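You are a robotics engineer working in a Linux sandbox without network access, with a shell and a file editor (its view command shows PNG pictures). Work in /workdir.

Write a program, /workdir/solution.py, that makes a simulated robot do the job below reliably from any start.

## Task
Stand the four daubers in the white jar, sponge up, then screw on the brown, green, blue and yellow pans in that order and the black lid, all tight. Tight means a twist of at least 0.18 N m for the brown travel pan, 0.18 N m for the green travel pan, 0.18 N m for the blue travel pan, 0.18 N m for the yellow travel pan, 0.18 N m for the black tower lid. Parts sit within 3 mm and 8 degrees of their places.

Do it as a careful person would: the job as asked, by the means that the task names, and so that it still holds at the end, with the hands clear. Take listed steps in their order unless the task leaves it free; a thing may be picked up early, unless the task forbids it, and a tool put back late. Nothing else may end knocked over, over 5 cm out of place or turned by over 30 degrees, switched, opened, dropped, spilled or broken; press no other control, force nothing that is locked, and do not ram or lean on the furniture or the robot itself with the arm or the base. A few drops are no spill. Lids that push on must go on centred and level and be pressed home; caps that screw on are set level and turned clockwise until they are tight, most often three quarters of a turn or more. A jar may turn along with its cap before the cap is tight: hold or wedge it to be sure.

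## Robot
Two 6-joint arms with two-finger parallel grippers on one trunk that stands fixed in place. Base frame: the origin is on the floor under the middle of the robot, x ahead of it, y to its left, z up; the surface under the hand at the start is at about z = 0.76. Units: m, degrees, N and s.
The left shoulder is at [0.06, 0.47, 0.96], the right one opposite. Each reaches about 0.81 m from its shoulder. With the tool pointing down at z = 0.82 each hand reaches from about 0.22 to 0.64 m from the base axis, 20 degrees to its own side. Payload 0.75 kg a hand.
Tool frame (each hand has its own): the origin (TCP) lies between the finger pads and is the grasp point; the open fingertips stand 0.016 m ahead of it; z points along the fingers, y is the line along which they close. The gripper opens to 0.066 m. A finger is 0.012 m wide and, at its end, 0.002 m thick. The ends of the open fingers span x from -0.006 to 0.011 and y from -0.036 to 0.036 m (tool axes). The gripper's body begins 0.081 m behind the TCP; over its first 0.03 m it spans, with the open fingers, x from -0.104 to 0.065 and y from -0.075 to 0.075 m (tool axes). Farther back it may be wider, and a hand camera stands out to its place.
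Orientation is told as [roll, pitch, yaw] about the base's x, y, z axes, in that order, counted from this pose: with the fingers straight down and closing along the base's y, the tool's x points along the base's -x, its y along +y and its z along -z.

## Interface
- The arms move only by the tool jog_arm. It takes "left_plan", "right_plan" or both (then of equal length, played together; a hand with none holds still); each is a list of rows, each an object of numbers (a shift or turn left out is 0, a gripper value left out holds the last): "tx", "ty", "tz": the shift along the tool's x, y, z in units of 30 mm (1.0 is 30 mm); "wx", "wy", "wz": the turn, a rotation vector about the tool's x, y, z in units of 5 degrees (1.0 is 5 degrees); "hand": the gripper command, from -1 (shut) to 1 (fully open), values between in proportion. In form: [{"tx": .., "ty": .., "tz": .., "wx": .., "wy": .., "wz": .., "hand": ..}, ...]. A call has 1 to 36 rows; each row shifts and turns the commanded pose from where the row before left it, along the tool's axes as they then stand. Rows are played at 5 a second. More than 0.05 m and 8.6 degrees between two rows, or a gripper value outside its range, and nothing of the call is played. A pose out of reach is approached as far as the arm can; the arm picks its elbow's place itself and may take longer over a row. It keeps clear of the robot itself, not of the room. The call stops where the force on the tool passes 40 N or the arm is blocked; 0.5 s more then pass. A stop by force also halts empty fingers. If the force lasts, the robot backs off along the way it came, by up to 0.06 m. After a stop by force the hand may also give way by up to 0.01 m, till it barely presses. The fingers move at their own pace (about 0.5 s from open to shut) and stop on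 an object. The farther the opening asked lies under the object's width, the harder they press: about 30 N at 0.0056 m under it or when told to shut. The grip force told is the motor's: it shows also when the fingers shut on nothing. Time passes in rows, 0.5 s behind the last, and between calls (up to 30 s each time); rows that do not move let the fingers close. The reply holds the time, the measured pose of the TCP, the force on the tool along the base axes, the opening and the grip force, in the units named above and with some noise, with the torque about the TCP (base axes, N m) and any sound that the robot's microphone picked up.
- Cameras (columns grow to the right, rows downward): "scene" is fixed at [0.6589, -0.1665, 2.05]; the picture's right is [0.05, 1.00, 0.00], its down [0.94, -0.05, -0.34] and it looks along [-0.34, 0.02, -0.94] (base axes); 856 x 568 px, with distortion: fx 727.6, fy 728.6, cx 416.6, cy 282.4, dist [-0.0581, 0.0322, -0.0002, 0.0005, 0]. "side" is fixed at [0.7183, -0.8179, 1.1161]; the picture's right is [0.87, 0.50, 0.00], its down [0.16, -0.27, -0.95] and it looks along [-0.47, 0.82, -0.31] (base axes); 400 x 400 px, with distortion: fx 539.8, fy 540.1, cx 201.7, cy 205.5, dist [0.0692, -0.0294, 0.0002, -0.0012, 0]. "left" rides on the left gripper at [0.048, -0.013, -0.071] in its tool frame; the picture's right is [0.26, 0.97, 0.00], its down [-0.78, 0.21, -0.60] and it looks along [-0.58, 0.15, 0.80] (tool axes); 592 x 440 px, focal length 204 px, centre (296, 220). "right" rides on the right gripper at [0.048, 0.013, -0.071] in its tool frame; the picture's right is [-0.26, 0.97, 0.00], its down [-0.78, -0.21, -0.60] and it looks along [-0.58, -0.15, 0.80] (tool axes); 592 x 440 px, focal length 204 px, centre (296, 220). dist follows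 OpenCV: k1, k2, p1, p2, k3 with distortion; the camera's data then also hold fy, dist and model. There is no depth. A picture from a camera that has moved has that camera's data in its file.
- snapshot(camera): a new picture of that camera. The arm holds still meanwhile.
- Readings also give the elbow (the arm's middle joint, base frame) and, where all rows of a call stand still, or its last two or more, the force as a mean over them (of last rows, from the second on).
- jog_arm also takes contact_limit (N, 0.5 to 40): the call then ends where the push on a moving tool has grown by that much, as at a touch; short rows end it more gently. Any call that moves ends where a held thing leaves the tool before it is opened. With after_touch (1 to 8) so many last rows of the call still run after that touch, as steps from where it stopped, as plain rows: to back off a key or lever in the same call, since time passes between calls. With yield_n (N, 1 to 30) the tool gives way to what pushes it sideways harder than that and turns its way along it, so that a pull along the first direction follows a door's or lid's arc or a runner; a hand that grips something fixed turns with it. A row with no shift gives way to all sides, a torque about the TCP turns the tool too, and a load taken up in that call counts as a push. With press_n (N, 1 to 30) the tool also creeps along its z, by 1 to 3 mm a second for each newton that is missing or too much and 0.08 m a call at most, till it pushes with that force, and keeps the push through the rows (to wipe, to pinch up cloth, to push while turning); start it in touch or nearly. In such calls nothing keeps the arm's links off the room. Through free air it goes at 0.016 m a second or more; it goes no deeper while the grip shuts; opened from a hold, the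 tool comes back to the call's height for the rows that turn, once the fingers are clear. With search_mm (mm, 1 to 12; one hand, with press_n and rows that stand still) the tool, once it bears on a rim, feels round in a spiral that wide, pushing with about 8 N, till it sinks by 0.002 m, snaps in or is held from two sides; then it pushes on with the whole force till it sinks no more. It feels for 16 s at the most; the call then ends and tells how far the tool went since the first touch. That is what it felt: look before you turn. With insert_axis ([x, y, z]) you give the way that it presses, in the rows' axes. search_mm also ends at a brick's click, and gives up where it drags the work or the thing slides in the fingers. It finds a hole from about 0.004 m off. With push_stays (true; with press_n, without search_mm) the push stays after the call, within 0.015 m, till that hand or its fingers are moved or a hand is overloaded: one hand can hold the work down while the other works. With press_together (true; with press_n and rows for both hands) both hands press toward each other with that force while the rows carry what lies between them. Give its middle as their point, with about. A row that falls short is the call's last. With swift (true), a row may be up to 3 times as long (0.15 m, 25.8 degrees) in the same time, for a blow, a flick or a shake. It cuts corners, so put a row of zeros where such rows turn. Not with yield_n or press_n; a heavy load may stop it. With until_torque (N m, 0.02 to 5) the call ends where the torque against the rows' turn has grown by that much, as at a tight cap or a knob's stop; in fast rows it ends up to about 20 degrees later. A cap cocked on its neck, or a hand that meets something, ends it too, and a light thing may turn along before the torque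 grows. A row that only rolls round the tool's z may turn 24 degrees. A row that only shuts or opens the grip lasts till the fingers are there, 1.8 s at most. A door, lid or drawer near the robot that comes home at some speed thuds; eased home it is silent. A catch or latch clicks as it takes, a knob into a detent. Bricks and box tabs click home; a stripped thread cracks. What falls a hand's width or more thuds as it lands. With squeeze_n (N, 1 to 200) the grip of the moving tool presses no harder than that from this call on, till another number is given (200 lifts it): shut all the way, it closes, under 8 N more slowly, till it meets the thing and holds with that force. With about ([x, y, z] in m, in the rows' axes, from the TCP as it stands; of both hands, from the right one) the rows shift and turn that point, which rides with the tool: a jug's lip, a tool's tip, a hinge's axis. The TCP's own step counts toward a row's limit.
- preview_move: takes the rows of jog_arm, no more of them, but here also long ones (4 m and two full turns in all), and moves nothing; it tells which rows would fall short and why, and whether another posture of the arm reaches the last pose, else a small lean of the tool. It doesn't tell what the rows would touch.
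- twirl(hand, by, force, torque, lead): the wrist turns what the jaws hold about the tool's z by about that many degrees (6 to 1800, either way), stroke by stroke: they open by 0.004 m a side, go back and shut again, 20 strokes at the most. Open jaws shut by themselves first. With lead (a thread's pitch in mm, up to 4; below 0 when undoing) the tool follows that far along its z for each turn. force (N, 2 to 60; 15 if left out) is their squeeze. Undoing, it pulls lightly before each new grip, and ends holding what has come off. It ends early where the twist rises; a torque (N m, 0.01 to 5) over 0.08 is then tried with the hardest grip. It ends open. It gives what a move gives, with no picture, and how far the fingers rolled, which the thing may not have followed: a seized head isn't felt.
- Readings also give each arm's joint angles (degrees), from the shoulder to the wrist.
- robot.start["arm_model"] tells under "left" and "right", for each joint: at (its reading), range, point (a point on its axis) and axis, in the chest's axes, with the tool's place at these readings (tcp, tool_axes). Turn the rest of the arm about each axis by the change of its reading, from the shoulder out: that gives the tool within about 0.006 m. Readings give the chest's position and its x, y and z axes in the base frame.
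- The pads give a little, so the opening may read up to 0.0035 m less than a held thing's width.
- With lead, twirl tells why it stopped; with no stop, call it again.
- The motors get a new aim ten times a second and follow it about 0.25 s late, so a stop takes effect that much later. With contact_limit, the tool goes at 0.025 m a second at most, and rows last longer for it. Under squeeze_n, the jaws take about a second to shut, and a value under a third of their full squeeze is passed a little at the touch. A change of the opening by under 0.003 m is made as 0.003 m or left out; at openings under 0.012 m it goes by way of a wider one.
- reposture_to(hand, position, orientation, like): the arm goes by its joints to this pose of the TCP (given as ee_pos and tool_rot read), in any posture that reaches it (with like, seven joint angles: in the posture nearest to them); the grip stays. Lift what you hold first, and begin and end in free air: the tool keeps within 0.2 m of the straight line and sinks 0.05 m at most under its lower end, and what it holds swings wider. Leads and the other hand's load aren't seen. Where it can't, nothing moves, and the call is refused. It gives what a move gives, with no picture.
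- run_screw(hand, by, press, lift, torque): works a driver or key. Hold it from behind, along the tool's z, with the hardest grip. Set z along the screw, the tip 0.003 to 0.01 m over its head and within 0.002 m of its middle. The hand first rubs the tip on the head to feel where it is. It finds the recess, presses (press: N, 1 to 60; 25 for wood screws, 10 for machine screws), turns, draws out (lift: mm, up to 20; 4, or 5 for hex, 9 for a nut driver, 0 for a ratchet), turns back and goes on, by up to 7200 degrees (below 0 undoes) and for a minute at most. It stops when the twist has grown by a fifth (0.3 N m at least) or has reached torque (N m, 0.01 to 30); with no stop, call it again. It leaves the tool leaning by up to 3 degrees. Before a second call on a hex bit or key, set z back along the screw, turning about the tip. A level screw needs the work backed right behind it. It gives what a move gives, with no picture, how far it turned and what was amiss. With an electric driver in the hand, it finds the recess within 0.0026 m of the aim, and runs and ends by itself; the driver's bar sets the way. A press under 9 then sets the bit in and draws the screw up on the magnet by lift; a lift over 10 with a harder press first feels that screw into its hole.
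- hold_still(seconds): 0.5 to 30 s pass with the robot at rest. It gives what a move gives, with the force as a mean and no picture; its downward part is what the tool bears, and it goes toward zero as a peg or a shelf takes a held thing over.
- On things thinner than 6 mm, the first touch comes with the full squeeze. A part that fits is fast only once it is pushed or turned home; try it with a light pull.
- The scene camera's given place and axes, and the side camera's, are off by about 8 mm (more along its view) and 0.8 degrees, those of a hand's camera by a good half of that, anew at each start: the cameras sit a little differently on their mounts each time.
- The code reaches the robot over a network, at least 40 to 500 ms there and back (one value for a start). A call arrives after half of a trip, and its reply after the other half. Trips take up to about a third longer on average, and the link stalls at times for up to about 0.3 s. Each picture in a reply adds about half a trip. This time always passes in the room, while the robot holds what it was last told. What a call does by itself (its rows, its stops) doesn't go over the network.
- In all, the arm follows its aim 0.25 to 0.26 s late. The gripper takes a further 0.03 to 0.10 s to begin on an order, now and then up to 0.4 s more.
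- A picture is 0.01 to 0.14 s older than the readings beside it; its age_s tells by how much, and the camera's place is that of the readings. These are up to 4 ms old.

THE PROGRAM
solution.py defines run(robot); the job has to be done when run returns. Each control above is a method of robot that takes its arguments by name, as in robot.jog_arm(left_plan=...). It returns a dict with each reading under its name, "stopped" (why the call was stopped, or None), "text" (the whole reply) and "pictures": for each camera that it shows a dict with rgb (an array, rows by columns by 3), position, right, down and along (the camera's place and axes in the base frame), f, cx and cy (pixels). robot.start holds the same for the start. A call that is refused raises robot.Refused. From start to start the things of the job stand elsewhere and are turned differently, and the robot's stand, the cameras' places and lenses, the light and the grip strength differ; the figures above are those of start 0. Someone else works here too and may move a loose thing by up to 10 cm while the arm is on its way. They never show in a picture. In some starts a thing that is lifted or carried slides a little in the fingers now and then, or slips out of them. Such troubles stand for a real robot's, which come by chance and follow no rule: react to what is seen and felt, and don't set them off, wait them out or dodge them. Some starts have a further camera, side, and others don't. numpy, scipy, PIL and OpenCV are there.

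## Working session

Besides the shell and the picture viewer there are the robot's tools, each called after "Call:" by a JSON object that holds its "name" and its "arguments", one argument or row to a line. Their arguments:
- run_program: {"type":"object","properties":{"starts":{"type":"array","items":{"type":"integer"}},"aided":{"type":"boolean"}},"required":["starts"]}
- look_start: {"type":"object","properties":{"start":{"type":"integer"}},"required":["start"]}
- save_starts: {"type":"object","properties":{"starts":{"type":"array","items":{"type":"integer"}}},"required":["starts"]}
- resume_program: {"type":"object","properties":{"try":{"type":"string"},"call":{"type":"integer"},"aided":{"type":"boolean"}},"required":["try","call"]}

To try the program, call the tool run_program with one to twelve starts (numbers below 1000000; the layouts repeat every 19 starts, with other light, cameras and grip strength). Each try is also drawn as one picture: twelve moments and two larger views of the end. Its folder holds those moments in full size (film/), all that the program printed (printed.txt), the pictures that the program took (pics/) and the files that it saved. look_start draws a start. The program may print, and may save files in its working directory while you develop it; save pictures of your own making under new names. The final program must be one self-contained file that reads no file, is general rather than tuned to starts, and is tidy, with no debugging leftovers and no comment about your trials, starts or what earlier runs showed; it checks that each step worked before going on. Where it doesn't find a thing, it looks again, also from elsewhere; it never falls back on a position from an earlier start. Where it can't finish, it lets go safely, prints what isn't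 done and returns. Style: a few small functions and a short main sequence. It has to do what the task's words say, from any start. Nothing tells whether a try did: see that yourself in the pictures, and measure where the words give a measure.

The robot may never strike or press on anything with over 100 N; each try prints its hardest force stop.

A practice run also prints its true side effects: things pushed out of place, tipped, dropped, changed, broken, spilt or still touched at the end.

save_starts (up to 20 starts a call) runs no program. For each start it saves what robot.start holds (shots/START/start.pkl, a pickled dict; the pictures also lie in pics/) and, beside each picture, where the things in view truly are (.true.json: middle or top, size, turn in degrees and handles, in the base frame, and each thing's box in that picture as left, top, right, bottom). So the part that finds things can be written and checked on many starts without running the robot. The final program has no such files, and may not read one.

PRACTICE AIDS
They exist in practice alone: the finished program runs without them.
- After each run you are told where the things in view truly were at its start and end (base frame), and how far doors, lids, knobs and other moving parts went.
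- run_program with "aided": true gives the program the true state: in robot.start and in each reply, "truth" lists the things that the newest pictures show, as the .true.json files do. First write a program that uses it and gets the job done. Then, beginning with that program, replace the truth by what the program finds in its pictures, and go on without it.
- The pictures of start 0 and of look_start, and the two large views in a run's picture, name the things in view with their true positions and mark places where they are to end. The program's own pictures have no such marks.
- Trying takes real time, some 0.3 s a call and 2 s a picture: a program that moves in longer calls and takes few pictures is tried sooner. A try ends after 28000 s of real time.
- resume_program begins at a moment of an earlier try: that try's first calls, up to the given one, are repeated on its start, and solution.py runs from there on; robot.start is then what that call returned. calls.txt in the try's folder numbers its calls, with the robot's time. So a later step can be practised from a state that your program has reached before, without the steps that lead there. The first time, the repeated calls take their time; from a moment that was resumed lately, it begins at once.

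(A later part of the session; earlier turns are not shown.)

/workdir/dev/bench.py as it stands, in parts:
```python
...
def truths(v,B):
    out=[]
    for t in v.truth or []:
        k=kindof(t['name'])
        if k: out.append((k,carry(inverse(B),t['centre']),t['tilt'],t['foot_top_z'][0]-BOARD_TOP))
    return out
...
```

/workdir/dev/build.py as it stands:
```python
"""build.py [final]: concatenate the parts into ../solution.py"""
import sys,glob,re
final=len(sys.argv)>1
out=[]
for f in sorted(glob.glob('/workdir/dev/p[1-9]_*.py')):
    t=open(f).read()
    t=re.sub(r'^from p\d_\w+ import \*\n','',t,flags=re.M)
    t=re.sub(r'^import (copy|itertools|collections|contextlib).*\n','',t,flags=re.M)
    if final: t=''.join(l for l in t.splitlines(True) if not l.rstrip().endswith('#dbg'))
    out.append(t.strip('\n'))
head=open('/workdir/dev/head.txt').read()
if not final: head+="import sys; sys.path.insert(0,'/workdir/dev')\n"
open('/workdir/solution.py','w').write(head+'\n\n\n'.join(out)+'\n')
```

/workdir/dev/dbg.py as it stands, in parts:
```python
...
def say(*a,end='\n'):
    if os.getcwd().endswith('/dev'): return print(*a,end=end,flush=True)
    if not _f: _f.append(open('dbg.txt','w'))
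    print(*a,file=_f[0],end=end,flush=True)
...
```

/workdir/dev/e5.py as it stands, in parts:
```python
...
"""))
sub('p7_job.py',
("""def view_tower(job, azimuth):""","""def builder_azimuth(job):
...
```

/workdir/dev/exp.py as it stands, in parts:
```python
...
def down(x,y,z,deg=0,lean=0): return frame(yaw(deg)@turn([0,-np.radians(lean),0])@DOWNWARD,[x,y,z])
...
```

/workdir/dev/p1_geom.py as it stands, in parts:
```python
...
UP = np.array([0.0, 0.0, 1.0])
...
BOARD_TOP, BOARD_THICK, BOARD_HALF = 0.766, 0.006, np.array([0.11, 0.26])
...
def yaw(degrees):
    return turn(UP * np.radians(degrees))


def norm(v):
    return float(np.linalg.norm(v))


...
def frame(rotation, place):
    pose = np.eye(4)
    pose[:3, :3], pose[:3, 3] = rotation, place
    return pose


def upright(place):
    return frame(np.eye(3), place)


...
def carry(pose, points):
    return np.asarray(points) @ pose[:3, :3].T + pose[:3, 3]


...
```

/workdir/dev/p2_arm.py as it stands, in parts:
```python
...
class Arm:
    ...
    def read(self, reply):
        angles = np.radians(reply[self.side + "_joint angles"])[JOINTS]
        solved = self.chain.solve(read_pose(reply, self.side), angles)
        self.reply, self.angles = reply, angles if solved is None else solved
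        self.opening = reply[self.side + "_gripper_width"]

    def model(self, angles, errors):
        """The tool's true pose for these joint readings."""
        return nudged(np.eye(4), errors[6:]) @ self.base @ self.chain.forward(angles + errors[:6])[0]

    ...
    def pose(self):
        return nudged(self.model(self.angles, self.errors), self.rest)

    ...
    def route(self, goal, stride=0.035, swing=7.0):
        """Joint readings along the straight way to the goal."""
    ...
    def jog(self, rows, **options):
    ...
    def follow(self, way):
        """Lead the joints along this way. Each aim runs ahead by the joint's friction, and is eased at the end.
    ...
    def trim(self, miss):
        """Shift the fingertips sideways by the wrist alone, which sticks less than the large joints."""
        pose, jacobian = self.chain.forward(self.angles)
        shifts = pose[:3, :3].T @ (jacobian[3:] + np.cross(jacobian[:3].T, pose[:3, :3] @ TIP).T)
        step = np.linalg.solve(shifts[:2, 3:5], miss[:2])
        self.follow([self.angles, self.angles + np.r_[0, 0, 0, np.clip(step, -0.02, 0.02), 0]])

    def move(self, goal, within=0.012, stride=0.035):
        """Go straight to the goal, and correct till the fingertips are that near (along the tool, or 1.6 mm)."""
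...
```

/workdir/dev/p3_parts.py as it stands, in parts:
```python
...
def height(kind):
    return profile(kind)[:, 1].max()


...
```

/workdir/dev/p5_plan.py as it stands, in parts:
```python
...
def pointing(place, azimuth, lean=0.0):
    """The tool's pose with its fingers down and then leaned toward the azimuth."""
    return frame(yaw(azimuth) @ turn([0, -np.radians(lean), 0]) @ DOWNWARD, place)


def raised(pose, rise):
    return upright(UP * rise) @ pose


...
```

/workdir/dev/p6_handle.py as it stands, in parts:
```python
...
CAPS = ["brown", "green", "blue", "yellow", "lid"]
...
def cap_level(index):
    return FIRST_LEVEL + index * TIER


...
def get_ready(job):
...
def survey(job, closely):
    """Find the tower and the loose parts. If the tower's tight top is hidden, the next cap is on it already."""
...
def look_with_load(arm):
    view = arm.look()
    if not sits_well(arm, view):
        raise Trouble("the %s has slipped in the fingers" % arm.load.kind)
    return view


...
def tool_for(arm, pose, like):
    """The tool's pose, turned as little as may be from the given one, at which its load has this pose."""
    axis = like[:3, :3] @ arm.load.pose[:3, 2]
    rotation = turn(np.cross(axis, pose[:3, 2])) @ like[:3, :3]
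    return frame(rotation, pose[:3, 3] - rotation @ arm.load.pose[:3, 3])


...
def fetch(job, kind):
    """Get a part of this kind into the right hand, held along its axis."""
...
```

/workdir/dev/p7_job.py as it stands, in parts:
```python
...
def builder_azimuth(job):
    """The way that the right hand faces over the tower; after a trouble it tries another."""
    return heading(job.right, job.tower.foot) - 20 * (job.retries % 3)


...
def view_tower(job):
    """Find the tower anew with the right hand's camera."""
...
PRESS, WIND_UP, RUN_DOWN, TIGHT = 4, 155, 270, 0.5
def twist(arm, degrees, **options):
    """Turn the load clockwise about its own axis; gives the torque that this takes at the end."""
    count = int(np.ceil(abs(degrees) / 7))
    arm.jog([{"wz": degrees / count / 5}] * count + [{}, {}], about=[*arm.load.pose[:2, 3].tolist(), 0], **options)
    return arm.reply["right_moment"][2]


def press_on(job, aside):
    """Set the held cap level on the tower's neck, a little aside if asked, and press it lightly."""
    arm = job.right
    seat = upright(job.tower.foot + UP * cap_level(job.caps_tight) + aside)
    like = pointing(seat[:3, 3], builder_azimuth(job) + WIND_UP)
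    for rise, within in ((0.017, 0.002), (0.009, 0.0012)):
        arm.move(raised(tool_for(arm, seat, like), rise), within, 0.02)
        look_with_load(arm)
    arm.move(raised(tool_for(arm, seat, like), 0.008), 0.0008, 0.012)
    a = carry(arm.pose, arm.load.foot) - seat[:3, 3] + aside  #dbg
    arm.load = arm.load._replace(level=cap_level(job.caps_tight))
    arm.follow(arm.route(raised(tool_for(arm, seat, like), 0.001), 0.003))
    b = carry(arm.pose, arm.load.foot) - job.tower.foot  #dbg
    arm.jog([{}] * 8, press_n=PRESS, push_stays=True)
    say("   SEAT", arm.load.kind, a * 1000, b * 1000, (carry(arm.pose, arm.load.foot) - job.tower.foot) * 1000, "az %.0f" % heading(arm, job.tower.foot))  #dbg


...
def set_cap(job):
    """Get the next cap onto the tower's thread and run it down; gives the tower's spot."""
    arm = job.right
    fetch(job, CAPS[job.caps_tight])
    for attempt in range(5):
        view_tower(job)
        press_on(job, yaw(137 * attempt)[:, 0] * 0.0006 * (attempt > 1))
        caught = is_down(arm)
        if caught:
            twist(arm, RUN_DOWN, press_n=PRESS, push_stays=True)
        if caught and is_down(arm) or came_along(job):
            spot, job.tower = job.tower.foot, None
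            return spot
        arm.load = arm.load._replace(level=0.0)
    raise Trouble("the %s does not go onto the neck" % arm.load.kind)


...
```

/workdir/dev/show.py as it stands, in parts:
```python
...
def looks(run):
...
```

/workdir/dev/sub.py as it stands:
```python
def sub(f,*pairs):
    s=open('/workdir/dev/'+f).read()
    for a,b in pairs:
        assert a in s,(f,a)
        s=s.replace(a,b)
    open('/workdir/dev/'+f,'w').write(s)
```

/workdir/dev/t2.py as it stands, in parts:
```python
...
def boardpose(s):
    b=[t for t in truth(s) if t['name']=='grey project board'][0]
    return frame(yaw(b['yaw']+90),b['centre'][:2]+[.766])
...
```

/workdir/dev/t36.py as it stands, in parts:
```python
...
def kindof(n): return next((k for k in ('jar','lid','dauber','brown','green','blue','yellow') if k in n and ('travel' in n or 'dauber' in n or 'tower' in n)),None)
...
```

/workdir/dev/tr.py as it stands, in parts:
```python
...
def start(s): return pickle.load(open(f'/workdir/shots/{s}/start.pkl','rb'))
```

```bash
cd /workdir && for r in runs/037_start* runs/038_start*; do echo -n "${r#runs/}: "; grep -E "SEAT|gap|TROUBLE" $r/dbg.txt | awk '/SEAT/{printf " %s",substr($2,1,2)} /gap/{printf ":%s",$2} /TROUBLE/{printf " T"}'; echo; done; grep -E "SEAT|gap|TROUBLE|seen jar" runs/038_start31/dbg.txt runs/038_start40/dbg.txt -h | grep -B2 -A1 "SEAT brown" | cut -c1-150
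```

```text
037_start13:  T br:4.1 br:4.4 br:4.6 br:4.3 br:4.6 T br:0.9:-0.1 gr:2.2:0.5 bl:2.3:0.4 ye:2.0:0.2 li:2.5:0.3
037_start16:  br:1.9:0.1 gr:2.3:0.6 bl:2.9:1.0 ye:2.4:0.1 li:2.5:0.7
037_start19:  T br:4.4 br:1.9:0.7 gr:2.0:0.5 bl:1.9:0.5 ye:2.5:0.6 li:2.6:0.3
037_start24:  br:1.4:7.4 gr:1.4:0.4 bl:2.0:0.3 T T T T
037_start25:  T br:3.2 br:3.5 br:1.6:7.8 T gr:2.0:0.3 bl:1.8:0.2 ye:2.3:0.3 li:2.4:0.8
037_start29:  T br:1.0:-0.3 gr:1.6:0.4 bl:1.8:0.3 ye:2.1:0.6 li:2.3:0.4
037_start31:  T br:1.4:0.1 gr:1.8:0.5 bl:1.8:1.6 ye:2.5:0.6 li:3.1 li:3.2 li:3.5 li:2.7:2.5
037_start35:  br:1.5:0.3 gr:2.0:0.6 bl:2.6:0.8 ye:1.9:0.6 li:2.4:0.1
038_start24:  T br:3.7 br:1.1:0.2 T T gr:1.9:0.1 bl:2.2:0.9 T ye:1.8:0.2 li:2.6:0.5
038_start25:  T br:3.8 br:1.2:0.1 gr:1.8:0.5 bl:2.0:0.3 ye:2.3:0.5 li:2.6:-0.1
038_start31:  br:4.5 br:4.5 br:4.5 br:4.8 br:3.7 T br:4.4 br:1.4:-0.5 gr:2.0:0.5 bl:1.6:2.3 ye:2.3:0.4 li:2.5:0.3
038_start40:  br:4.0 br:3.7 br:4.1 br:4.3 br:3.5 T br:3.5 br:0.8:0.0 gr:1.8:0.1 bl:2.0:0.7 ye:2.2:0.5 li:2.5:0.3
038_start41:  T br:1.6:0.3 gr:1.5:0.3 bl:1.5:0.1 ye:2.0:0.5 li:2.6:0.8
038_start42:  br:0.9:-0.1 gr:1.2:0.2 bl:1.6:0.4 ye:1.9:0.3 li:2.7:0.1
038_start45:  br:1.8:0.1 gr:2.1:0.1 bl:2.2:0.3 ye:2.4:0.4 li:2.8:0.1
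038_start46:  br:1.3:0.5 gr:1.7:1.1 bl:2.2:0.9 ye:2.2:0.8 li:2.5:0.4
   seen jar [-13.3   0.2   0. ] tilt [ 0.  -0.1] moved [-0.2 -0.2 -0. ]
   seen jar [-13.3   0.2   0. ] tilt [-0.1 -0.1] moved [-0.8 -0.3  0. ]
   SEAT brown [-0.3 -0.5  7.8] [1.4 1.  4.1] [3.2 3.4 3.8] az 56
   gap 4.5 [-10.7   3.4  33.7] tilt [-0.2 -0.5]
   seen jar [-12.    1.8   0.1] tilt [-0.  -0.1] moved [1.4 1.6 0. ]
   SEAT brown [0.4 0.4 9.5] [0.9 0.4 4.6] [2.8 3.8 4.5] az 56
   gap 4.5 [-9.6  5.3 33.7] tilt [-0.  -0.4]
   seen jar [-10.9   3.3   0. ] tilt [-0.  -0.1] moved [ 1.1  1.5 -0. ]
   SEAT brown [-0.6 -0.5  9.3] [1.2 1.3 4.3] [2.6 3.5 4.6] az 56
   gap 4.5 [-8.6  6.3 33.7] tilt [-0.4 -0.3]
   seen jar [-10.    4.4   0. ] tilt [-0.  -0.1] moved [ 0.9  1.1 -0. ]
   SEAT brown [0.7 0.5 7.3] [1.6 1.7 4.8] [3.5 4.2 4.6] az 56
   gap 4.8 [-7.   8.3 34. ] tilt [-0.1 -0.9]
   seen jar [-9.2  5.6  0. ] tilt [-0.  -0.1] moved [ 0.7  1.2 -0. ]
   SEAT brown [-0.5  0.   8.8] [-0.4 -0.2  4.1] [1.2 2.6 3.9] az 56
   gap 3.7 [-8.3  8.2 32.9] tilt [-1.  -0.9]
TROUBLE the brown does not go onto the neck at call 372 pic 70
   seen jar [-7.9  8.4  0. ] tilt [ 0.  -0.1] moved [-0.9 -0.4  0. ]
   SEAT brown [ 0.  -0.4  8.9] [1.4 1.4 4.4] [2.5 3.3 4.5] az 56
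   gap 4.4 [-5.6 11.6 33.6] tilt [-0.3 -1.2]
   seen jar [-7.   9.9  0. ] tilt [-0.  -0.1] moved [ 0.9  1.4 -0. ]
   SEAT brown [-0.4 -0.3  8.5] [-1.4 -1.5  1.5] [1.  1.9 1.6] az 56
   gap 1.4 [-6.2 11.6 30.6] tilt [-0.2 -0.6]
--
   seen jar [   0.8 -102.3   -0. ] tilt [-0.  -0.1] moved [-0.2 -0.3 -0. ]
   seen jar [   0.8 -102.2    0. ] tilt [-0.  -0.1] moved [-0.5  0.3  0. ]
   SEAT brown [-0.3  0.4  8.4] [2.5 2.2 4.6] [3.  3.1 4.5] az 54
   gap 4.0 [  3.8 -98.7  33.2] tilt [-0.1 -0.7]
   seen jar [   1.6 -101.3   -0. ] tilt [ 0.  -0.2] moved [ 0.8  0.9 -0. ]
   SEAT brown [ 0.7 -0.1  8.5] [1.1 0.7 3.8] [1.9 2.2 4. ] az 54
   gap 3.7 [  2.9 -99.   32.9] tilt [ 0.3 -0.6]
   seen jar [  2.4 -99.3   0. ] tilt [-0.  -0.1] moved [0.8 2.  0. ]
   SEAT brown [ 0.2 -0.8  8.7] [1.6 1.7 4.6] [2.7 3.3 4.7] az 54
   gap 4.1 [  4.4 -96.1  33.3] tilt [ 0.  -1.2]
   seen jar [  2.8 -98.2  -0. ] tilt [ 0.  -0.1] moved [ 0.4  1.1 -0. ]
   SEAT brown [ 0.6 -0.1  7.3] [2.4 1.6 4.6] [4.7 4.1 4.7] az 54
   gap 4.3 [  6.8 -94.   33.5] tilt [-0.5 -1.4]
   seen jar [  4.4 -96.7   0. ] tilt [-0.  -0.1] moved [1.6 1.5 0. ]
   SEAT brown [-0.9 -0.7  9.1] [ 1.2 -1.2  3.9] [3.2 0.9 4.1] az 54
   gap 3.5 [  6.9 -95.6  32.7] tilt [ 0.2 -0.9]
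TROUBLE the brown does not go onto the neck at call 361 pic 65
   seen jar [  5.6 -94.9  -0. ] tilt [-0.1 -0.1] moved [-0.7  0.1 -0. ]
   SEAT brown [-0.  -0.3  8.6] [1.  1.4 4.1] [3.3 3.4 4.2] az 54
   gap 3.5 [  8.3 -91.6  32.7] tilt [-0.2 -1.3]
   seen jar [  6.9 -93.7  -0. ] tilt [-0.  -0.1] moved [ 1.3  1.2 -0. ]
   SEAT brown [-0.5  0.   8.1] [ 0.  -0.8  1.3] [2.7 2.1 1.6] az 54
   gap 0.8 [  9.2 -91.2  30. ] tilt [ 0.  -1.4]
```

```bash
cd /workdir && cat > dev/t51.py <<'E'
import re,glob,numpy as np,sys,collections
R=[]
for f in sorted(sum([glob.glob('/workdir/runs/%s_start*/dbg.txt'%a) for a in sys.argv[1:]],[])):
    L=open(f).read().split('\n')
    for i,l in enumerate(L):
        m=re.match(r'\s+SEAT (\w+) \[(.*?)\] \[(.*?)\] \[(.*?)\] az (\S+)',l)
        if not m: continue
        g=[x for x in L[i:i+6] if x.startswith('   gap')]
        if not g: continue
        az=np.radians(float(m[5])); rot=np.array([[np.cos(az),np.sin(az),0],[-np.sin(az),np.cos(az),0],[0,0,1]])
        a,b,c=[rot@np.array(m[k].split(),float) for k in (2,3,4)]
        R.append((m[1],float(g[0].split()[1])<3,a,b,c,f.split('/')[3]))
np.set_printoptions(precision=1,suppress=True)
for k in ('brown','green','blue','yellow','lid'):
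    for ok in (1,0):
        S=[r for r in R if r[0]==k and r[1]==ok]
        if S: print(k,ok,len(S),*['%s±%s'%(np.mean([s[j] for s in S],0),np.std([s[j] for s in S],0)) for j in (2,3,4)])
if len(sys.argv)>1:
  for r in R:
    if r[0]=='brown': print(int(r[1]),*r[2:],end=' | ')
E
python dev/t51.py 034 035 037 038 | head -8
```

```text
brown 1 16 [0.1 0.1 7.9]±[0.5 0.2 0.7] [-0.7 -0.   2.2]±[0.9 0.5 1. ] [ 3.3 -0.2  1.4]±[1.4 0.5 0.4]
brown 0 22 [-0.1 -0.1  8.2]±[0.5 0.4 0.8] [ 1.7 -0.4  4.3]±[1.  0.7 0.5] [ 4.4 -0.4  4.3]±[1.  0.7 0.6]
green 1 16 [-0.2  0.   8. ]±[0.4 0.4 0.7] [-0.3 -0.1  1.8]±[0.8 0.4 0.3] [ 4.1 -0.3  1.6]±[0.8 0.5 0.3]
blue 1 16 [-0.2 -0.   8. ]±[0.5 0.2 0.7] [-0.1 -0.1  2.1]±[0.7 0.4 0.6] [ 4.3 -0.3  1.8]±[1.1 0.4 0.3]
yellow 1 15 [-0.2  0.1  8. ]±[0.4 0.3 0.7] [ 0.3 -0.   2.1]±[1.4 0.5 0.6] [ 5.3 -0.3  1.8]±[1.6 0.8 0.3]
lid 1 15 [ 0.1 -0.1  8. ]±[0.5 0.4 0.8] [0.6 0.  2.9]±[1.6 0.5 0.7] [ 5.9 -0.2  2.4]±[1.2 0.7 0.3]
lid 0 3 [ 0.  -0.1  8.2]±[0.2 0.2 0.7] [ 0.2 -0.3  3.2]±[1.  0.4 0.1] [ 4.3 -1.   3.1]±[0.4 0.4 0.1]
0 [ 0.1 -0.4  9.2] [ 3.1 -0.6  4.6] [ 4.6 -0.6  4.9] 037_start13 | 0 [-0.3  0.7  9.1] [2.4 0.1 5. ] [3.6 0.1 4.8] 037_start13 | 0 [ 0.  -0.5  8.2] [0.7 0.6 5. ] [4.4 0.3 5.3] 037_start13 | 0 [0.7 0.2 7.5] [1.8 0.  5.1] [ 4.1 -0.6  5.1] 037_start13 | 0 [-0.2 -0.1  6.7] [-0.5  0.5  4.8] [4.7 0.4 5.1] 037_start13 | 1 [-0.6  0.1  6.8] [-0.5  0.6  4.1] [2.8 0.6 1.4] 037_start13 | 1 [0.7 0.3 8. ] [-2.3 -0.4  1.5] [ 1.1 -0.4  1.3] 037_start16 | 0 [ 0.2 -0.1  7.4] [ 2.2 -1.3  4. ] [ 4.1 -1.4  4.3] 037_start19 | 1 [-0.1  0.2  7.4] [0.3 0.6 1.5] [4.1 0.4 1.6] 037_start19 | 1 [ 0.1 -0.4  7.2] [-0.4 -0.1  1.3] [ 3.5 -0.4  1.4] 037_start24 | 0 [-0.7  0.3  8. ] [ 2.5 -1.   3.5] [ 5.7 -1.3  3.1] 037_start25 | 0 [-0.4 -0.6  8. ] [ 1.9 -1.7  3.7] [ 5.9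 -1.1  3.1] 037_start25 | 1 [0.  0.  7.6] [-0.2 -0.6  3.6] [ 2.4 -0.6  1.3] 037_start25 | 1 [-0.6 -0.1  8.4] [-0.5  0.1  3.6] [ 1.3 -0.7  1. ] 037_start29 | 1 [0.8 0.1 7.8] [-0.9 -1.   2.9] [ 3.9 -0.9  1.6] 037_start31 | 1 [ 0.5 -0.3  6.7] [-0.8 -0.   1.7] [3.8 0.  1.9] 037_start35 | 0 [-0.2  0.2  6.5] [2.1 0.1 3.7] [5.9 0.1 3.5] 038_start24 | 1 [ 0.8 -0.1  7.3] [-0.8  0.3  1.2] [3.4 0.6 0.6] 038_start24 | 0 [ 0.3 -0.   7.7] [1.5 0.9 4.1] [3.  1.1 4.1] 038_start25 | 1 [0.7 0.1 7.9] [-1.7 -0.1  3.4] [ 2.2 -0.1  1.5] 038_start25 | 0 [-0.6 -0.   7.8] [ 1.6 -0.6  4.1] [ 4.6 -0.8  3.8] 038_start31 | 0 [ 0.6 -0.1  9.5] [ 0.8 -0.5  4.6] [ 4.7 -0.2  4.5] 038_start31 | 0 [-0.8  0.2  9.3] [ 1.7 -0.3  4.3] [ 4.4 -0.2  4.6] 038_start31 | 0 [ 0.8 -0.3  7.3] [ 2.3 -0.4  4.8] [ 5.4 -0.6  4.6] 038_start31 | 0 [-0.3  0.4  8.8] [-0.4  0.2  4.1] [2.8 0.5 3.9] 038_start31 | 0 [-0.3 -0.2  8.9] [ 1.9 -0.4  4.4] [ 4.1 -0.2  4.5] 038_start31 | 1 [-0.5  0.2  8.5] [-2.   0.3  1.5] [2.1 0.2 1.6] 038_start31 | 0 [0.1 0.5 8.4] [ 3.2 -0.7  4.6] [ 4.3 -0.6  4.5] 038_start40 | 0 [ 0.3 -0.6  8.5] [ 1.2 -0.5  3.8] [ 2.9 -0.2  4. ] 038_start40 | 0 [-0.5 -0.6  8.7] [ 2.3 -0.3  4.6] [ 4.3 -0.2  4.7] 038_start40 | 0 [ 0.3 -0.5  7.3] [ 2.7 -1.   4.6] [ 6.1 -1.4  4.7] 038_start40 | 0 [-1.1  0.3  9.1] [-0.3 -1.7  3.9] [ 2.6 -2.1  4.1] 038_start40 | 0 [-0.2 -0.2  8.6] [1.7 0.  4.1] [ 4.7 -0.7  4.2] 038_start40 | 1 [-0.3  0.4  8.1] [-0.6 -0.5  1.3] [ 3.3 -0.9  1.6] 038_start40 | 1 [-0.1  0.2  9.1] [-1.6  0.8  1.7] [ 4.9 -0.3  1.5] 038_start41 | 1 [-0.1  0.3  8.4] [ 1.2 -0.   2.2] [ 6.9 -0.4  0.7] 038_start42 | 1 [0.6 0.4 8.5] [-0.5  0.1  3.1] [ 4.  -0.1  2.1] 038_start45 | 1 [ 0.4 -0.2  8.9] [-0.1 -0.6  1.4] [ 3.6 -0.2  1.7] 038_start46 | 
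```

```bash
cd /workdir/dev && cat > t52.py <<'E'
import sys; args=sys.argv[1:]; sys.argv=sys.argv[:1]
from show import *; from bench import truths
import re,glob,t2,pickle
out=[]
for f in sorted(sum([glob.glob('/workdir/runs/%s_start*/log.pkl'%a) for a in args],[])):
    run=f.split('/')[3]; V=looks(run); B=t2.boardpose(int(re.search(r'start(\d+)',run)[1])%19)
    b=[t for t in V[1].truth or [] if 'project board' in t['name']]
    if b: B=frame(B[:3,:3],np.r_[b[0]['centre'][:2],BOARD_TOP])
    L=open(f[:-7]+'dbg.txt').read().split('\n')
    for i,l in enumerate(L):
        m=re.match(r'\s+SEAT (\w+) \[(.*?)\] \[(.*?)\] \[(.*?)\] az (\S+)',l)
        if not m: continue
        g=[x for x in L[i:i+6] if x.startswith('   gap')]
        if not g: continue
        az=np.radians(float(m[5])); rot=np.array([[np.cos(az),np.sin(az),0],[-np.sin(az),np.cos(az),0],[0,0,1]])
        back=L[i-12:i][::-1]
        lds=[re.match(r'\s+load (\d+) \[(.*?)\]',x) for x in back if x.startswith('   load')][:2]
        sn=[re.match(r'\s+seen (\w+) \[(.*?)\]',x) for x in back if x.startswith('   seen')]
        if not sn: continue
        sn=sn[0]; el=[];et=[]
        for ld in lds:
            v=V[int(ld[1])]; T={k:c for k,c,t,z in truths(v,B)}
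            if m[1] not in T or sn[1] not in T: continue
            el.append(carry(v.tool,np.array(ld[2].split(),float)/1e3)+UP*height(m[1])/2-T[m[1]]); et.append(np.array(sn[2].split(),float)/1e3+UP*height(sn[1])/2-T[sn[1]])
        if el: out.append((m[1],float(g[0].split()[1])<3,rot@np.mean(el,0)*1e3,rot@np.mean(et,0)*1e3,run))
for k in CAPS:
    for ok in (1,0):
        S=[r for r in out if r[0]==k and r[1]==ok]
        if S: print(k,ok,len(S),'load',np.mean([s[2] for s in S],0),np.std([s[2] for s in S],0),'tower',np.mean([s[3] for s in S],0),'diff',np.round(np.mean([s[2]-s[3] for s in S],0),2).tolist(),np.std([s[2]-s[3] for s in S],0))
E
python t52.py 034 035 037 038
```

```text
[0, 0]
brown 1 16 load [-0.6 -0.4 -1.2] [0.4 0.5 0.4] tower [-0.3 -0.4 -0. ] diff [-0.29, -0.0, -1.22] [0.4 0.4 0.4]
brown 0 22 load [-0.4 -0.4 -1. ] [0.3 0.2 0.3] tower [-0.2 -0.2  0. ] diff [-0.28, -0.18, -0.98] [0.3 0.4 0.3]
green 1 16 load [-0.6 -0.6 -1.1] [0.4 0.5 0.2] tower [-0.5 -0.5 -0.6] diff [-0.07, -0.06, -0.55] [0.3 0.4 0.2]
blue 1 16 load [-0.7 -0.6 -0.9] [0.4 0.5 0.3] tower [-0.4 -0.6 -0.5] diff [-0.3, -0.03, -0.4] [0.4 0.5 0.3]
yellow 1 15 load [-0.6 -0.7 -1. ] [0.4 0.4 0.4] tower [-0.6 -0.6 -0.5] diff [-0.02, -0.08, -0.46] [0.5 0.4 0.4]
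lid 1 15 load [-0.5 -0.6 -0.3] [0.3 0.5 0.4] tower [-0.7 -0.7 -0.5] diff [0.24, 0.08, 0.21] [0.3 0.4 0.4]
lid 0 3 load [-0.1 -0.3 -1. ] [0.2 0.1 0.2] tower [-0.1 -0.7 -0.5] diff [0.02, 0.36, -0.49] [0.4 0.5 0.2]
```

```bash
cd /workdir/dev && grep -h "== step 4 0" ../runs/038_start31/dbg.txt ../runs/038_start40/dbg.txt ../runs/037_start13/dbg.txt; cat dbg.py; python - <<'E'
from sub import sub
sub('p7_job.py',('''def press_on(job, aside):''','''def dip_onto(arm, rim, depth):
    """Lower the load's foot through this point and so far past it.

    The joints stick unevenly, so the wrist alone takes aim, and then the shoulder alone swings the load down.
    """
    shoulder = np.eye(6)[1]
    way = carry(arm.model(arm.angles + 0.001 * shoulder, arm.errors) - arm.model(arm.angles, arm.errors), arm.load.foot)
    tr = []  #dbg
    for _ in range(6):
        off = rim - carry(arm.pose, arm.load.foot)
        miss = off - way * off[2] / way[2]
        tr.append(miss[:2] * 1000)  #dbg
        if norm(miss) < 0.0004:
            break
        arm.trim(miss @ arm.pose[:3, :3])
    say("   dip", *tr, "%.1f" % (off[2] * 1000))  #dbg
    swing = 0.001 * shoulder * (off[2] - depth) / way[2]
    arm.follow([arm.angles + share * swing for share in np.linspace(0, 1, 6)])


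def press_on(job, aside):'''))
E
cat > hook.py <<'E'
def _h(job):
    get_ready(job); job.daubers_in=4; survey(job,False); fetch(job,'brown'); arm=job.right
    for i in range(16):
        view_tower(job)
        seat = upright(job.tower.foot + UP * cap_level(0)); like = pointing(seat[:3, 3], builder_azimuth(job) + WIND_UP)
        for rise, within in ((0.017, 0.002), (0.009, 0.0012)):
            arm.move(raised(tool_for(arm, seat, like), rise), within, 0.02)
            look_with_load(arm)
        if i%4==3:
            arm.move(raised(tool_for(arm, seat, like), 0.008), 0.0008, 0.012)
            arm.follow(arm.route(raised(tool_for(arm, seat, like), 0.001), 0.003))
        else: dip_onto(arm, seat[:3,3]+UP*.0043, .0035)
        b=carry(arm.pose, arm.load.foot)-seat[:3,3]; look_with_load(arm)
        say('RES','old' if i%4==3 else 'new',b*1e3,(carry(arm.pose, arm.load.foot)-seat[:3,3])*1e3)
        arm.move(raised(arm.pose,.02),.004,.012)
    raise SystemExit
_h(job)
E
python build.py
```

```text
== step 4 0 call 244 pic 44
== step 4 0 call 386 pic 72
== step 4 0 call 244 pic 39
== step 4 0 call 375 pic 67
== step 4 0 call 254 pic 42
== step 4 0 call 398 pic 70
import numpy as np, os
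np.set_printoptions(suppress=True,linewidth=220,precision=1)
_f=[]
def say(*a,end='\n'):
    if os.getcwd().endswith('/dev'): return print(*a,end=end,flush=True)
    if not _f: _f.append(open('dbg.txt','w'))
    print(*a,file=_f[0],end=end,flush=True)
def sh(p): return '%s tilt %s'%(p[:3,3]*1e3,np.degrees(p[:2,2]))
```

Call:
{"name": "resume_program", "arguments": {
  "try": "038_start31",
  "call": 244,
  "aided": true
}}

```text
start 31: the program crashed; ended at 665 s after 136 calls; force stops 0; side effects: tower brown is still touched; picture: runs/039_start31/film.png
truly, at the start (base frame, m): white dauber jar middle [0.471, 0.096, 0.782], turned 58.0 degrees; dauber middle [0.348, 0.094, 0.78], turned -47.0 degrees; dauber middle [0.285, -0.199, 0.78], turned 2.0 degrees; dauber middle [0.453, -0.279, 0.78], turned 166.0 degrees; dauber middle [0.326, -0.141, 0.78], turned -111.0 degrees; brown travel pan middle [0.464, -0.18, 0.775], turned 47.0 degrees; green travel pan middle [0.33, 0.168, 0.775], turned 14.0 degrees; blue travel pan middle [0.263, -0.315, 0.774], turned 127.0 degrees; yellow travel pan middle [0.288, 0.032, 0.775], turned -70.0 degrees; black tower lid middle [0.456, 0.009, 0.773], turned -180.0 degrees; grey project board middle [0.355, -0.05, 0.763], turned -90.0 degrees; empty cellophane sleeve middle [0.642, 0.299, 0.76], its own corners [[0.569, 0.324, 0.76], [0.589, 0.242, 0.761], [0.715, 0.274, 0.762], [0.695, 0.356, 0.762]], 100% lying open; blue card offcut middle [0.565, 0.47, 0.76], turned 14.0 degrees; fine red paintbrush middle [0.574, -0.041, 0.768], turned -33.0 degrees; ochre pastel lid middle [0.751, 0.227, 0.772], turned -4.0 degrees; ochre pastel pan middle [0.751, 0.227, 0.767], turned -4.0 degrees
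truly, at the end (base frame, m): white dauber jar middle [0.365, -0.016, 0.827], turned -157.0 degrees; dauber middle [0.37, -0.003, 0.828], turned 63.0 degrees; dauber middle [0.378, -0.023, 0.828], turned -139.0 degrees; dauber middle [0.352, -0.012, 0.828], turned -13.0 degrees; dauber middle [0.361, -0.029, 0.828], turned 90.0 degrees; brown travel pan middle [0.365, -0.016, 0.851], turned 18.0 degrees; green travel pan middle [0.33, 0.168, 0.775], turned 14.0 degrees; blue travel pan middle [0.263, -0.315, 0.774], turned 127.0 degrees; yellow travel pan middle [0.288, 0.032, 0.775], turned -70.0 degrees; black tower lid middle [0.456, 0.009, 0.773], turned -180.0 degrees; grey project board middle [0.355, -0.05, 0.763], turned -90.0 degrees; fine red paintbrush middle [0.574, -0.041, 0.768], turned -33.0 degrees; glass craft mat middle [0.69, -0.033, 0.762], turned -90.0 degrees; landscape card middle [0.698, -0.088, 0.767], turned -136.0 degrees; blue card offcut middle [0.565, 0.47, 0.76], turned 14.0 degrees; cloud stencil pack middle [0.672, -0.274, 0.764], turned -81.0 degrees
Traceback (most recent call last):
  File "solution.py", line 1618, in run
    import os; os.path.exists('/workdir/dev/hook.py') and exec(open('/workdir/dev/hook.py').read())  #dbg
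                                                          ~~~~^^^^^^^^^^^^^^^^^^^^^^^^^^^^^^^^^^^^^
  File "<string>", line 17, in <module>
  File "<string>", line 4, in _h
  File "solution.py", line 1367, in view_tower
    job.tower = seen_again(view, before)
                ~~~~~~~~~~^^^^^^^^^^^^^^
  File "solution.py", line 1132, in seen_again
    raise Trouble("the %s is not where it was" % part.kind)
<run_path>.Trouble: the jar is not where it was
```

Call:
{"name": "resume_program", "arguments": {
  "try": "038_start40",
  "call": 244,
  "aided": true
}}

```text
start 40: the program crashed; ended at 747 s after 135 calls; force stops 0; side effects: tower brown is still touched; picture: runs/040_start40/film.png
truly, at the start (base frame, m): white dauber jar middle [0.299, 0.03, 0.783], turned 17.0 degrees; dauber middle [0.363, -0.167, 0.78], turned 167.0 degrees; dauber middle [0.376, 0.149, 0.78], turned 80.0 degrees; dauber middle [0.478, -0.072, 0.774], turned 89.0 degrees; dauber middle [0.368, -0.041, 0.78], turned -136.0 degrees; brown travel pan middle [0.441, -0.132, 0.775], turned 122.0 degrees; green travel pan middle [0.311, 0.182, 0.775], turned -24.0 degrees; blue travel pan middle [0.286, -0.152, 0.775], turned 123.0 degrees; yellow travel pan middle [0.475, 0.179, 0.773], turned 81.0 degrees; black tower lid middle [0.269, -0.235, 0.773], turned -85.0 degrees; grey project board middle [0.348, 0.007, 0.763], turned -90.0 degrees; fine red paintbrush middle [0.574, -0.041, 0.768], turned -33.0 degrees; glass craft mat middle [0.69, -0.033, 0.762], turned -90.0 degrees; empty cellophane sleeve middle [0.642, 0.299, 0.76], its own corners [[0.569, 0.324, 0.76], [0.589, 0.242, 0.761], [0.715, 0.274, 0.762], [0.695, 0.356, 0.762]], 100% lying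 open; landscape card middle [0.698, -0.088, 0.767], turned -136.0 degrees; blue card offcut middle [0.565, 0.47, 0.76], turned 14.0 degrees
truly, at the end (base frame, m): white dauber jar middle [0.373, -0.062, 0.824], turned -149.0 degrees; dauber middle [0.387, -0.068, 0.825], turned 33.0 degrees; dauber middle [0.376, -0.049, 0.825], turned 161.0 degrees; dauber middle [0.359, -0.06, 0.825], turned -104.0 degrees; dauber middle [0.368, -0.076, 0.825], turned 61.0 degrees; brown travel pan middle [0.373, -0.062, 0.848], turned 89.0 degrees; green travel pan middle [0.311, 0.182, 0.775], turned -24.0 degrees; blue travel pan middle [0.286, -0.152, 0.775], turned 123.0 degrees; yellow travel pan middle [0.475, 0.179, 0.773], turned 81.0 degrees; black tower lid middle [0.269, -0.235, 0.773], turned -85.0 degrees; grey project board middle [0.348, 0.007, 0.763], turned -90.0 degrees; fine red paintbrush middle [0.574, -0.041, 0.768], turned -33.0 degrees; glass craft mat middle [0.69, -0.033, 0.762], turned -90.0 degrees; landscape card middle [0.698, -0.088, 0.767], turned -136.0 degrees; cloud stencil pack middle [0.672, -0.274, 0.764], turned -81.0 degrees; red rubber stamp strip middle [0.677, -0.294, 0.762], turned -99.0 degrees
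Traceback (most recent call last):
  File "solution.py", line 1618, in run
    import os; os.path.exists('/workdir/dev/hook.py') and exec(open('/workdir/dev/hook.py').read())  #dbg
                                                          ~~~~^^^^^^^^^^^^^^^^^^^^^^^^^^^^^^^^^^^^^
  File "<string>", line 17, in <module>
  File "<string>", line 4, in _h
  File "solution.py", line 1367, in view_tower
    job.tower = seen_again(view, before)
                ~~~~~~~~~~^^^^^^^^^^^^^^
  File "solution.py", line 1132, in seen_again
    raise Trouble("the %s is not where it was" % part.kind)
<run_path>.Trouble: the jar is not where it was
```

```bash
cd /workdir && for r in runs/039* runs/040*; do echo $r; grep -E "dip|RES" $r/dbg.txt | tr -s ' ' | paste -sd' ' | sed 's/\(RES[^]]*\][^]]*\]\)/\1\n/g'; done
```

```text
runs/039_start31
 dip [0.6 1.5] [-0.7 -0.2] [-0.7 -0.2] [1.2 1.7] [0.4 0.2] [0.2 0. ] -6.0 RES new [0.4 0.2 4.7] [0.2 0.3 4.6]
  dip [0.9 0.8] [0.9 0.8] [-1. -0.2] [0. 0.3] -5.5 RES new [-0.9 -0.8 4.1] [-0.6 0.3 4.1]
  dip [0.4 1.5] [-0.5 -0.8] [-0.2 -0.8] [-0.1 -0.7] [-0.9 1.3] [0.3 0.1] -5.0 RES new [-0.6 -0.4 4.4] [-1.1 -0. 4.2]
 RES old [0.9 1.1 4.4] [0.7 1.3 4.4]
  dip [0.2 1.1] [0.7 1.9] [1.5 0.5] [-0.6 -0.6] [-0.6 -0.6] [ 0.6 -0.1] -6.2 RES new [-1.5 -1.9 1.7] [-1.4 -1.7 1.5]

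runs/040_start40
 dip [1. 0.3] [ 0.7 -0. ] [ 0.6 -0.1] [ 0.1 -0.4] [-0.1 -0.5] [0.1 0.6] -4.0 RES new [ 0.5 -0.2 4.3] [-0.1 -0.1 4. ]
  dip [1.4 1.8] [0.5 1.2] [0.3 1. ] [ 0.3 -0.7] [ 0.2 -0. ] -4.4 RES new [1. 0.8 4.5] [0.5 0.9 4. ]
  dip [1.9 0.5] [-1.4 -0.1] [0.5 1.4] [ 0.6 -0.1] [ 0.5 -0.1] [ 0.1 -0.5] -5.5 RES new [ 0.6 -0.4 4.8] [ 0.1 -0.1 4. ]
 RES old [0.7 1.6 4.4] [0.6 1.8 3.9]
  dip [0.6 0.2] [-0.6 0.1] [0.8 0.3] [-0.8 -1.3] [-0.3 0.6] [0.1 1.1] -4.9 RES new [-0.3 -0.1 1.6] [-1. 0.3 1.4]
```

```bash
cd /workdir/dev && cat > t53.py <<'E'
import sys; args=sys.argv[1:]; sys.argv=sys.argv[:1]
from show import *; from t36 import kindof
import re,glob,pickle
out=[]
for f in sorted(sum([glob.glob('/workdir/runs/%s_start*/log.pkl'%a) for a in args],[])):
    run=f.split('/')[3]; V=looks(run)
    L=open(f[:-7]+'dbg.txt').read().split('\n')
    for i,l in enumerate(L):
        if l.startswith('   SEAT brown'):
            g=[x for x in L[i:i+6] if x.startswith('   gap')]
            if not g: continue
            ok=float(g[0].split()[1])<3; k=0
        elif l.startswith('RES'): ok=float(l.split()[-1][:-1])<3; k=1
        else: continue
        n=[int(x.split()[1]) for x in L[i-12:i][::-1] if x.startswith('   load')][k]
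        T={kindof(t['name']):t for t in V[n].truth}
        if 'jar' in T and 'brown' in T:
            key=[k for k in T['jar'] if 'turn' in k or 'yaw' in k][0]
            out.append((run[1:3]+run[9:],int(ok),T['jar'][key],int((T['brown'][key]-T['jar'][key])%360)))
print(out)
ok=np.array([o[1] for o in out]); a=np.radians([o[3] for o in out])
print({N:round(abs(((ok-ok.mean())*np.exp(1j*N*a)).mean()),2) for N in (1,2,3,4,6,8,10,12,14,16,18,20,24,28,32)})
E
python t53.py 032 034 035 037 038 039 040; grep -h "seen jar" ../runs/039*/dbg.txt ../runs/040*/dbg.txt | cut -c1-90
```

```text
   seen jar [-13.3   0.2   0. ] tilt [-0.  -0.1] moved [-0.8 -0.3  0. ]
   seen jar [-13.3   0.2   0. ] tilt [-0.1 -0.1] moved [ 0.  0. -0.]
   seen jar [-13.8  -0.7   0.1] tilt [-0.1 -0.1] moved [-0.5 -1.   0. ]
   seen jar [-14.4  -1.3   0.1] tilt [-0.  -0.1] moved [-0.6 -0.5 -0. ]
   seen jar [-14.4  -1.1   0.1] tilt [-0.  -0.1] moved [0.  0.2 0. ]
   seen jar [   0.8 -102.2   -0. ] tilt [-0.  -0.1] moved [-0.5  0.3 -0. ]
   seen jar [   0.5 -102.7   -0.1] tilt [-0.  -0.1] moved [-0.4 -0.5 -0. ]
   seen jar [  -0.1 -103.3   -0. ] tilt [ 0.  -0.1] moved [-0.6 -0.6  0. ]
   seen jar [  -0.5 -103.7   -0. ] tilt [-0.  -0.1] moved [-0.4 -0.4  0. ]
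   seen jar [  -0.3 -103.2   -0. ] tilt [ 0.  -0.1] moved [ 0.2  0.4 -0. ]Traceback (most recent call last):
  File "/workdir/dev/t53.py", line 13, in <module>
    elif l.startswith('RES'): ok=float(l.split()[-1][:-1])<3; k=1
                                 ~~~~~^^^^^^^^^^^^^^^^^^^^
ValueError: could not convert string to float: ''
```

```bash
cd /workdir/dev && sed -i "s/float(l.split()\[-1\]\[:-1\])/float(l.replace(']',' ').split()[-1])/" t53.py && python t53.py 032 034 035 037 038 039 040
```

```text
[('3713', 0, -107.0, 128), ('3713', 0, -107.0, 128), ('3713', 0, -106.0, 127), ('3713', 0, -105.0, 126), ('3713', 0, -105.0, 126), ('3713', 1, -104.0, 270), ('3716', 1, 19.0, 136), ('3719', 0, -116.0, 151), ('3719', 1, -115.0, 150), ('3724', 1, 159.0, 210), ('3725', 0, -44.0, 71), ('3725', 0, -43.0, 71), ('3725', 1, -42.0, 70), ('3729', 1, -3.0, 216), ('3731', 1, -3.0, 175), ('3735', 1, 20.0, 125), ('3824', 0, 158.0, 195), ('3824', 1, 158.0, 196), ('3825', 0, -45.0, 131), ('3825', 1, -46.0, 132), ('3831', 0, -2.0, 171), ('3831', 0, -2.0, 170), ('3831', 0, -1.0, 169), ('3831', 0, -1.0, 169), ('3831', 0, -1.0, 170), ('3831', 0, -1.0, 146), ('3831', 1, -1.0, 145), ('3840', 0, 7.0, 245), ('3840', 0, 8.0, 239), ('3840', 0, 9.0, 238), ('3840', 0, 9.0, 234), ('3840', 0, 9.0, 234), ('3840', 0, 9.0, 203), ('3840', 1, 9.0, 203), ('3841', 1, -13.0, 139), ('3842', 1, 97.0, 196), ('3845', 1, 175.0, 5), ('3846', 1, 37.0, 80), ('3931', 0, -2.0, 174), ('3931', 0, -2.0, 174), ('3931', 0, -1.0, 173), ('3931', 0, -1.0, 173), ('3931', 1, -1.0, 173), ('4040', 0, 7.0, 244), ('4040', 0, 7.0, 241), ('4040', 0, 7.0, 240), ('4040', 0, 7.0, 237), ('4040', 1, 7.0, 237)]
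{1: np.float64(0.04), 2: np.float64(0.02), 3: np.float64(0.04), 4: np.float64(0.09), 6: np.float64(0.17), 8: np.float64(0.05), 10: np.float64(0.1), 12: np.float64(0.02), 14: np.float64(0.04), 16: np.float64(0.1), 18: np.float64(0.07), 20: np.float64(0.06), 24: np.float64(0.07), 28: np.float64(0.05), 32: np.float64(0.02)}
```

```bash
cd /workdir/dev && cat > hook.py <<'E'
def _h(job):
    get_ready(job); job.daubers_in=4; survey(job,False); fetch(job,'brown'); arm=job.right
    for i in range(12):
        try: view_tower(job)
        except Trouble: break
        seat = upright(job.tower.foot + UP * cap_level(0)); like = pointing(seat[:3, 3], builder_azimuth(job) + 100)
        off=lambda:(carry(arm.pose, arm.load.foot)-seat[:3,3])*1e3
        for rise, within in ((0.017, 0.002), (0.009, 0.0012)):
            arm.move(raised(tool_for(arm, seat, like), rise), within, 0.02)
            look_with_load(arm)
        arm.move(raised(tool_for(arm, seat, like), 0.008), 0.0008, 0.012)
        arm.follow(arm.route(raised(tool_for(arm, seat, like), 0.001), 0.003))
        say('RES',off(),end=' ')
        if off()[2]>3:
            try: arm.jog([{}]*4, press_n=4, search_mm=3)
            except Trouble as t: say('T',t)
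            say('search',off(),[l for l in arm.reply['text'].split('\n') if not l.startswith(('left','right','chest','t:'))])
        look_with_load(arm); say('END',off())
        if off()[2]<3:
            twist(arm,-60); 
        arm.move(raised(arm.pose,.02),.004,.012)
    import sys; sys.exit()
_h(job)
E
python build.py
```

```text
(no output)
```

Call:
{"name": "resume_program", "arguments": {
  "try": "038_start40",
  "call": 244
}}

```text
start 40: the program ran to its end; ended at 609 s after 55 calls; force stops 0; side effects: tower brown is still touched; picture: runs/041_start40/film.png
truly, at the start (base frame, m): white dauber jar middle [0.299, 0.03, 0.783], turned 17.0 degrees; dauber middle [0.363, -0.167, 0.78], turned 167.0 degrees; dauber middle [0.376, 0.149, 0.78], turned 80.0 degrees; dauber middle [0.478, -0.072, 0.774], turned 89.0 degrees; dauber middle [0.368, -0.041, 0.78], turned -136.0 degrees; brown travel pan middle [0.441, -0.132, 0.775], turned 122.0 degrees; green travel pan middle [0.311, 0.182, 0.775], turned -24.0 degrees; blue travel pan middle [0.286, -0.152, 0.775], turned 123.0 degrees; yellow travel pan middle [0.475, 0.179, 0.773], turned 81.0 degrees; black tower lid middle [0.269, -0.235, 0.773], turned -85.0 degrees; grey project board middle [0.348, 0.007, 0.763], turned -90.0 degrees; fine red paintbrush middle [0.574, -0.041, 0.768], turned -33.0 degrees; glass craft mat middle [0.69, -0.033, 0.762], turned -90.0 degrees; empty cellophane sleeve middle [0.642, 0.299, 0.76], its own corners [[0.569, 0.324, 0.76], [0.589, 0.242, 0.761], [0.715, 0.274, 0.762], [0.695, 0.356, 0.762]], 100% lying open; landscape card middle [0.698, -0.088, 0.767], turned -136.0 degrees; blue card offcut middle [0.565, 0.47, 0.76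], turned 14.0 degrees
truly, at the end (base frame, m): white dauber jar middle [0.374, -0.061, 0.827], turned -91.0 degrees; dauber middle [0.385, -0.053, 0.828], turned 112.0 degrees; dauber middle [0.365, -0.052, 0.828], turned -141.0 degrees; dauber middle [0.366, -0.071, 0.828], turned -45.0 degrees; brown travel pan middle [0.374, -0.062, 0.851], turned 96.0 degrees; green travel pan middle [0.311, 0.182, 0.775], turned -24.0 degrees; blue travel pan middle [0.286, -0.152, 0.775], turned 123.0 degrees; yellow travel pan middle [0.475, 0.179, 0.773], turned 81.0 degrees; black tower lid middle [0.269, -0.235, 0.773], turned -85.0 degrees; grey project board middle [0.348, 0.007, 0.763], turned -90.0 degrees; fine red paintbrush middle [0.574, -0.041, 0.768], turned -33.0 degrees; glass craft mat middle [0.69, -0.033, 0.762], turned -90.0 degrees; landscape card middle [0.698, -0.088, 0.767], turned -136.0 degrees; cloud stencil pack middle [0.672, -0.274, 0.764], turned -81.0 degrees; red rubber stamp strip middle [0.677, -0.294, 0.762], turned -99.0 degrees; blue card offcut middle [0.565, 0.47, 0.76], turned 14.0 degrees
```

```bash
cd /workdir && grep -E "RES|END|seen jar|^T|^search" runs/041*/dbg.txt | cut -c1-330
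```

```text
   seen jar [   0.8 -102.2   -0. ] tilt [-0.  -0.1] moved [-0.5  0.3 -0. ]
RES [-0.5 -0.1  3.6] search [-3.1  3.3  1.5] ['the right tool went since the first touch: [-0.005, 0.0012, -0.0001]']
END [-3.6  3.6  1.6]
```

```bash
cd /workdir/dev && rm hook.py && python - <<'E'
import re
s=open('p7_job.py').read()
s=s[:s.index('def dip_onto')]+s[s.index('def press_on'):]
open('p7_job.py','w').write(s)
from sub import sub
sub('p7_job.py',('''    """Set the held cap level on the tower's neck, a little aside if asked, and press it lightly."""''',
'''    """Set the held cap level on the tower's neck and press it lightly. On the jar's thin rim it feels its way."""'''),
('def press_on(job, aside):','def press_on(job):'),
('cap_level(job.caps_tight) + aside)','cap_level(job.caps_tight))'),
(' - seat[:3, 3] + aside  #dbg',' - seat[:3, 3]  #dbg'),
('press_on(job, yaw(137 * attempt)[:, 0] * 0.0006 * (attempt > 1))','press_on(job)'),
('for attempt in range(5):\n        view_tower','for _ in range(5):\n        view_tower'),
('''    arm.jog([{}] * 8, press_n=PRESS, push_stays=True)
''','''    if job.tower.kind == "jar" and carry(arm.pose, arm.load.foot)[2] > 0.003:
        arm.jog([{}] * 4, press_n=PRESS, search_mm=3)
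        say("   search", (carry(arm.pose, arm.load.foot) - job.tower.foot) * 1000, arm.reply["text"].split("\\n")[-1][-60:])  #dbg
    else:
        arm.jog([{}] * 8, press_n=PRESS, push_stays=True)
'''))
E
python build.py
```

```text
(no output)
```

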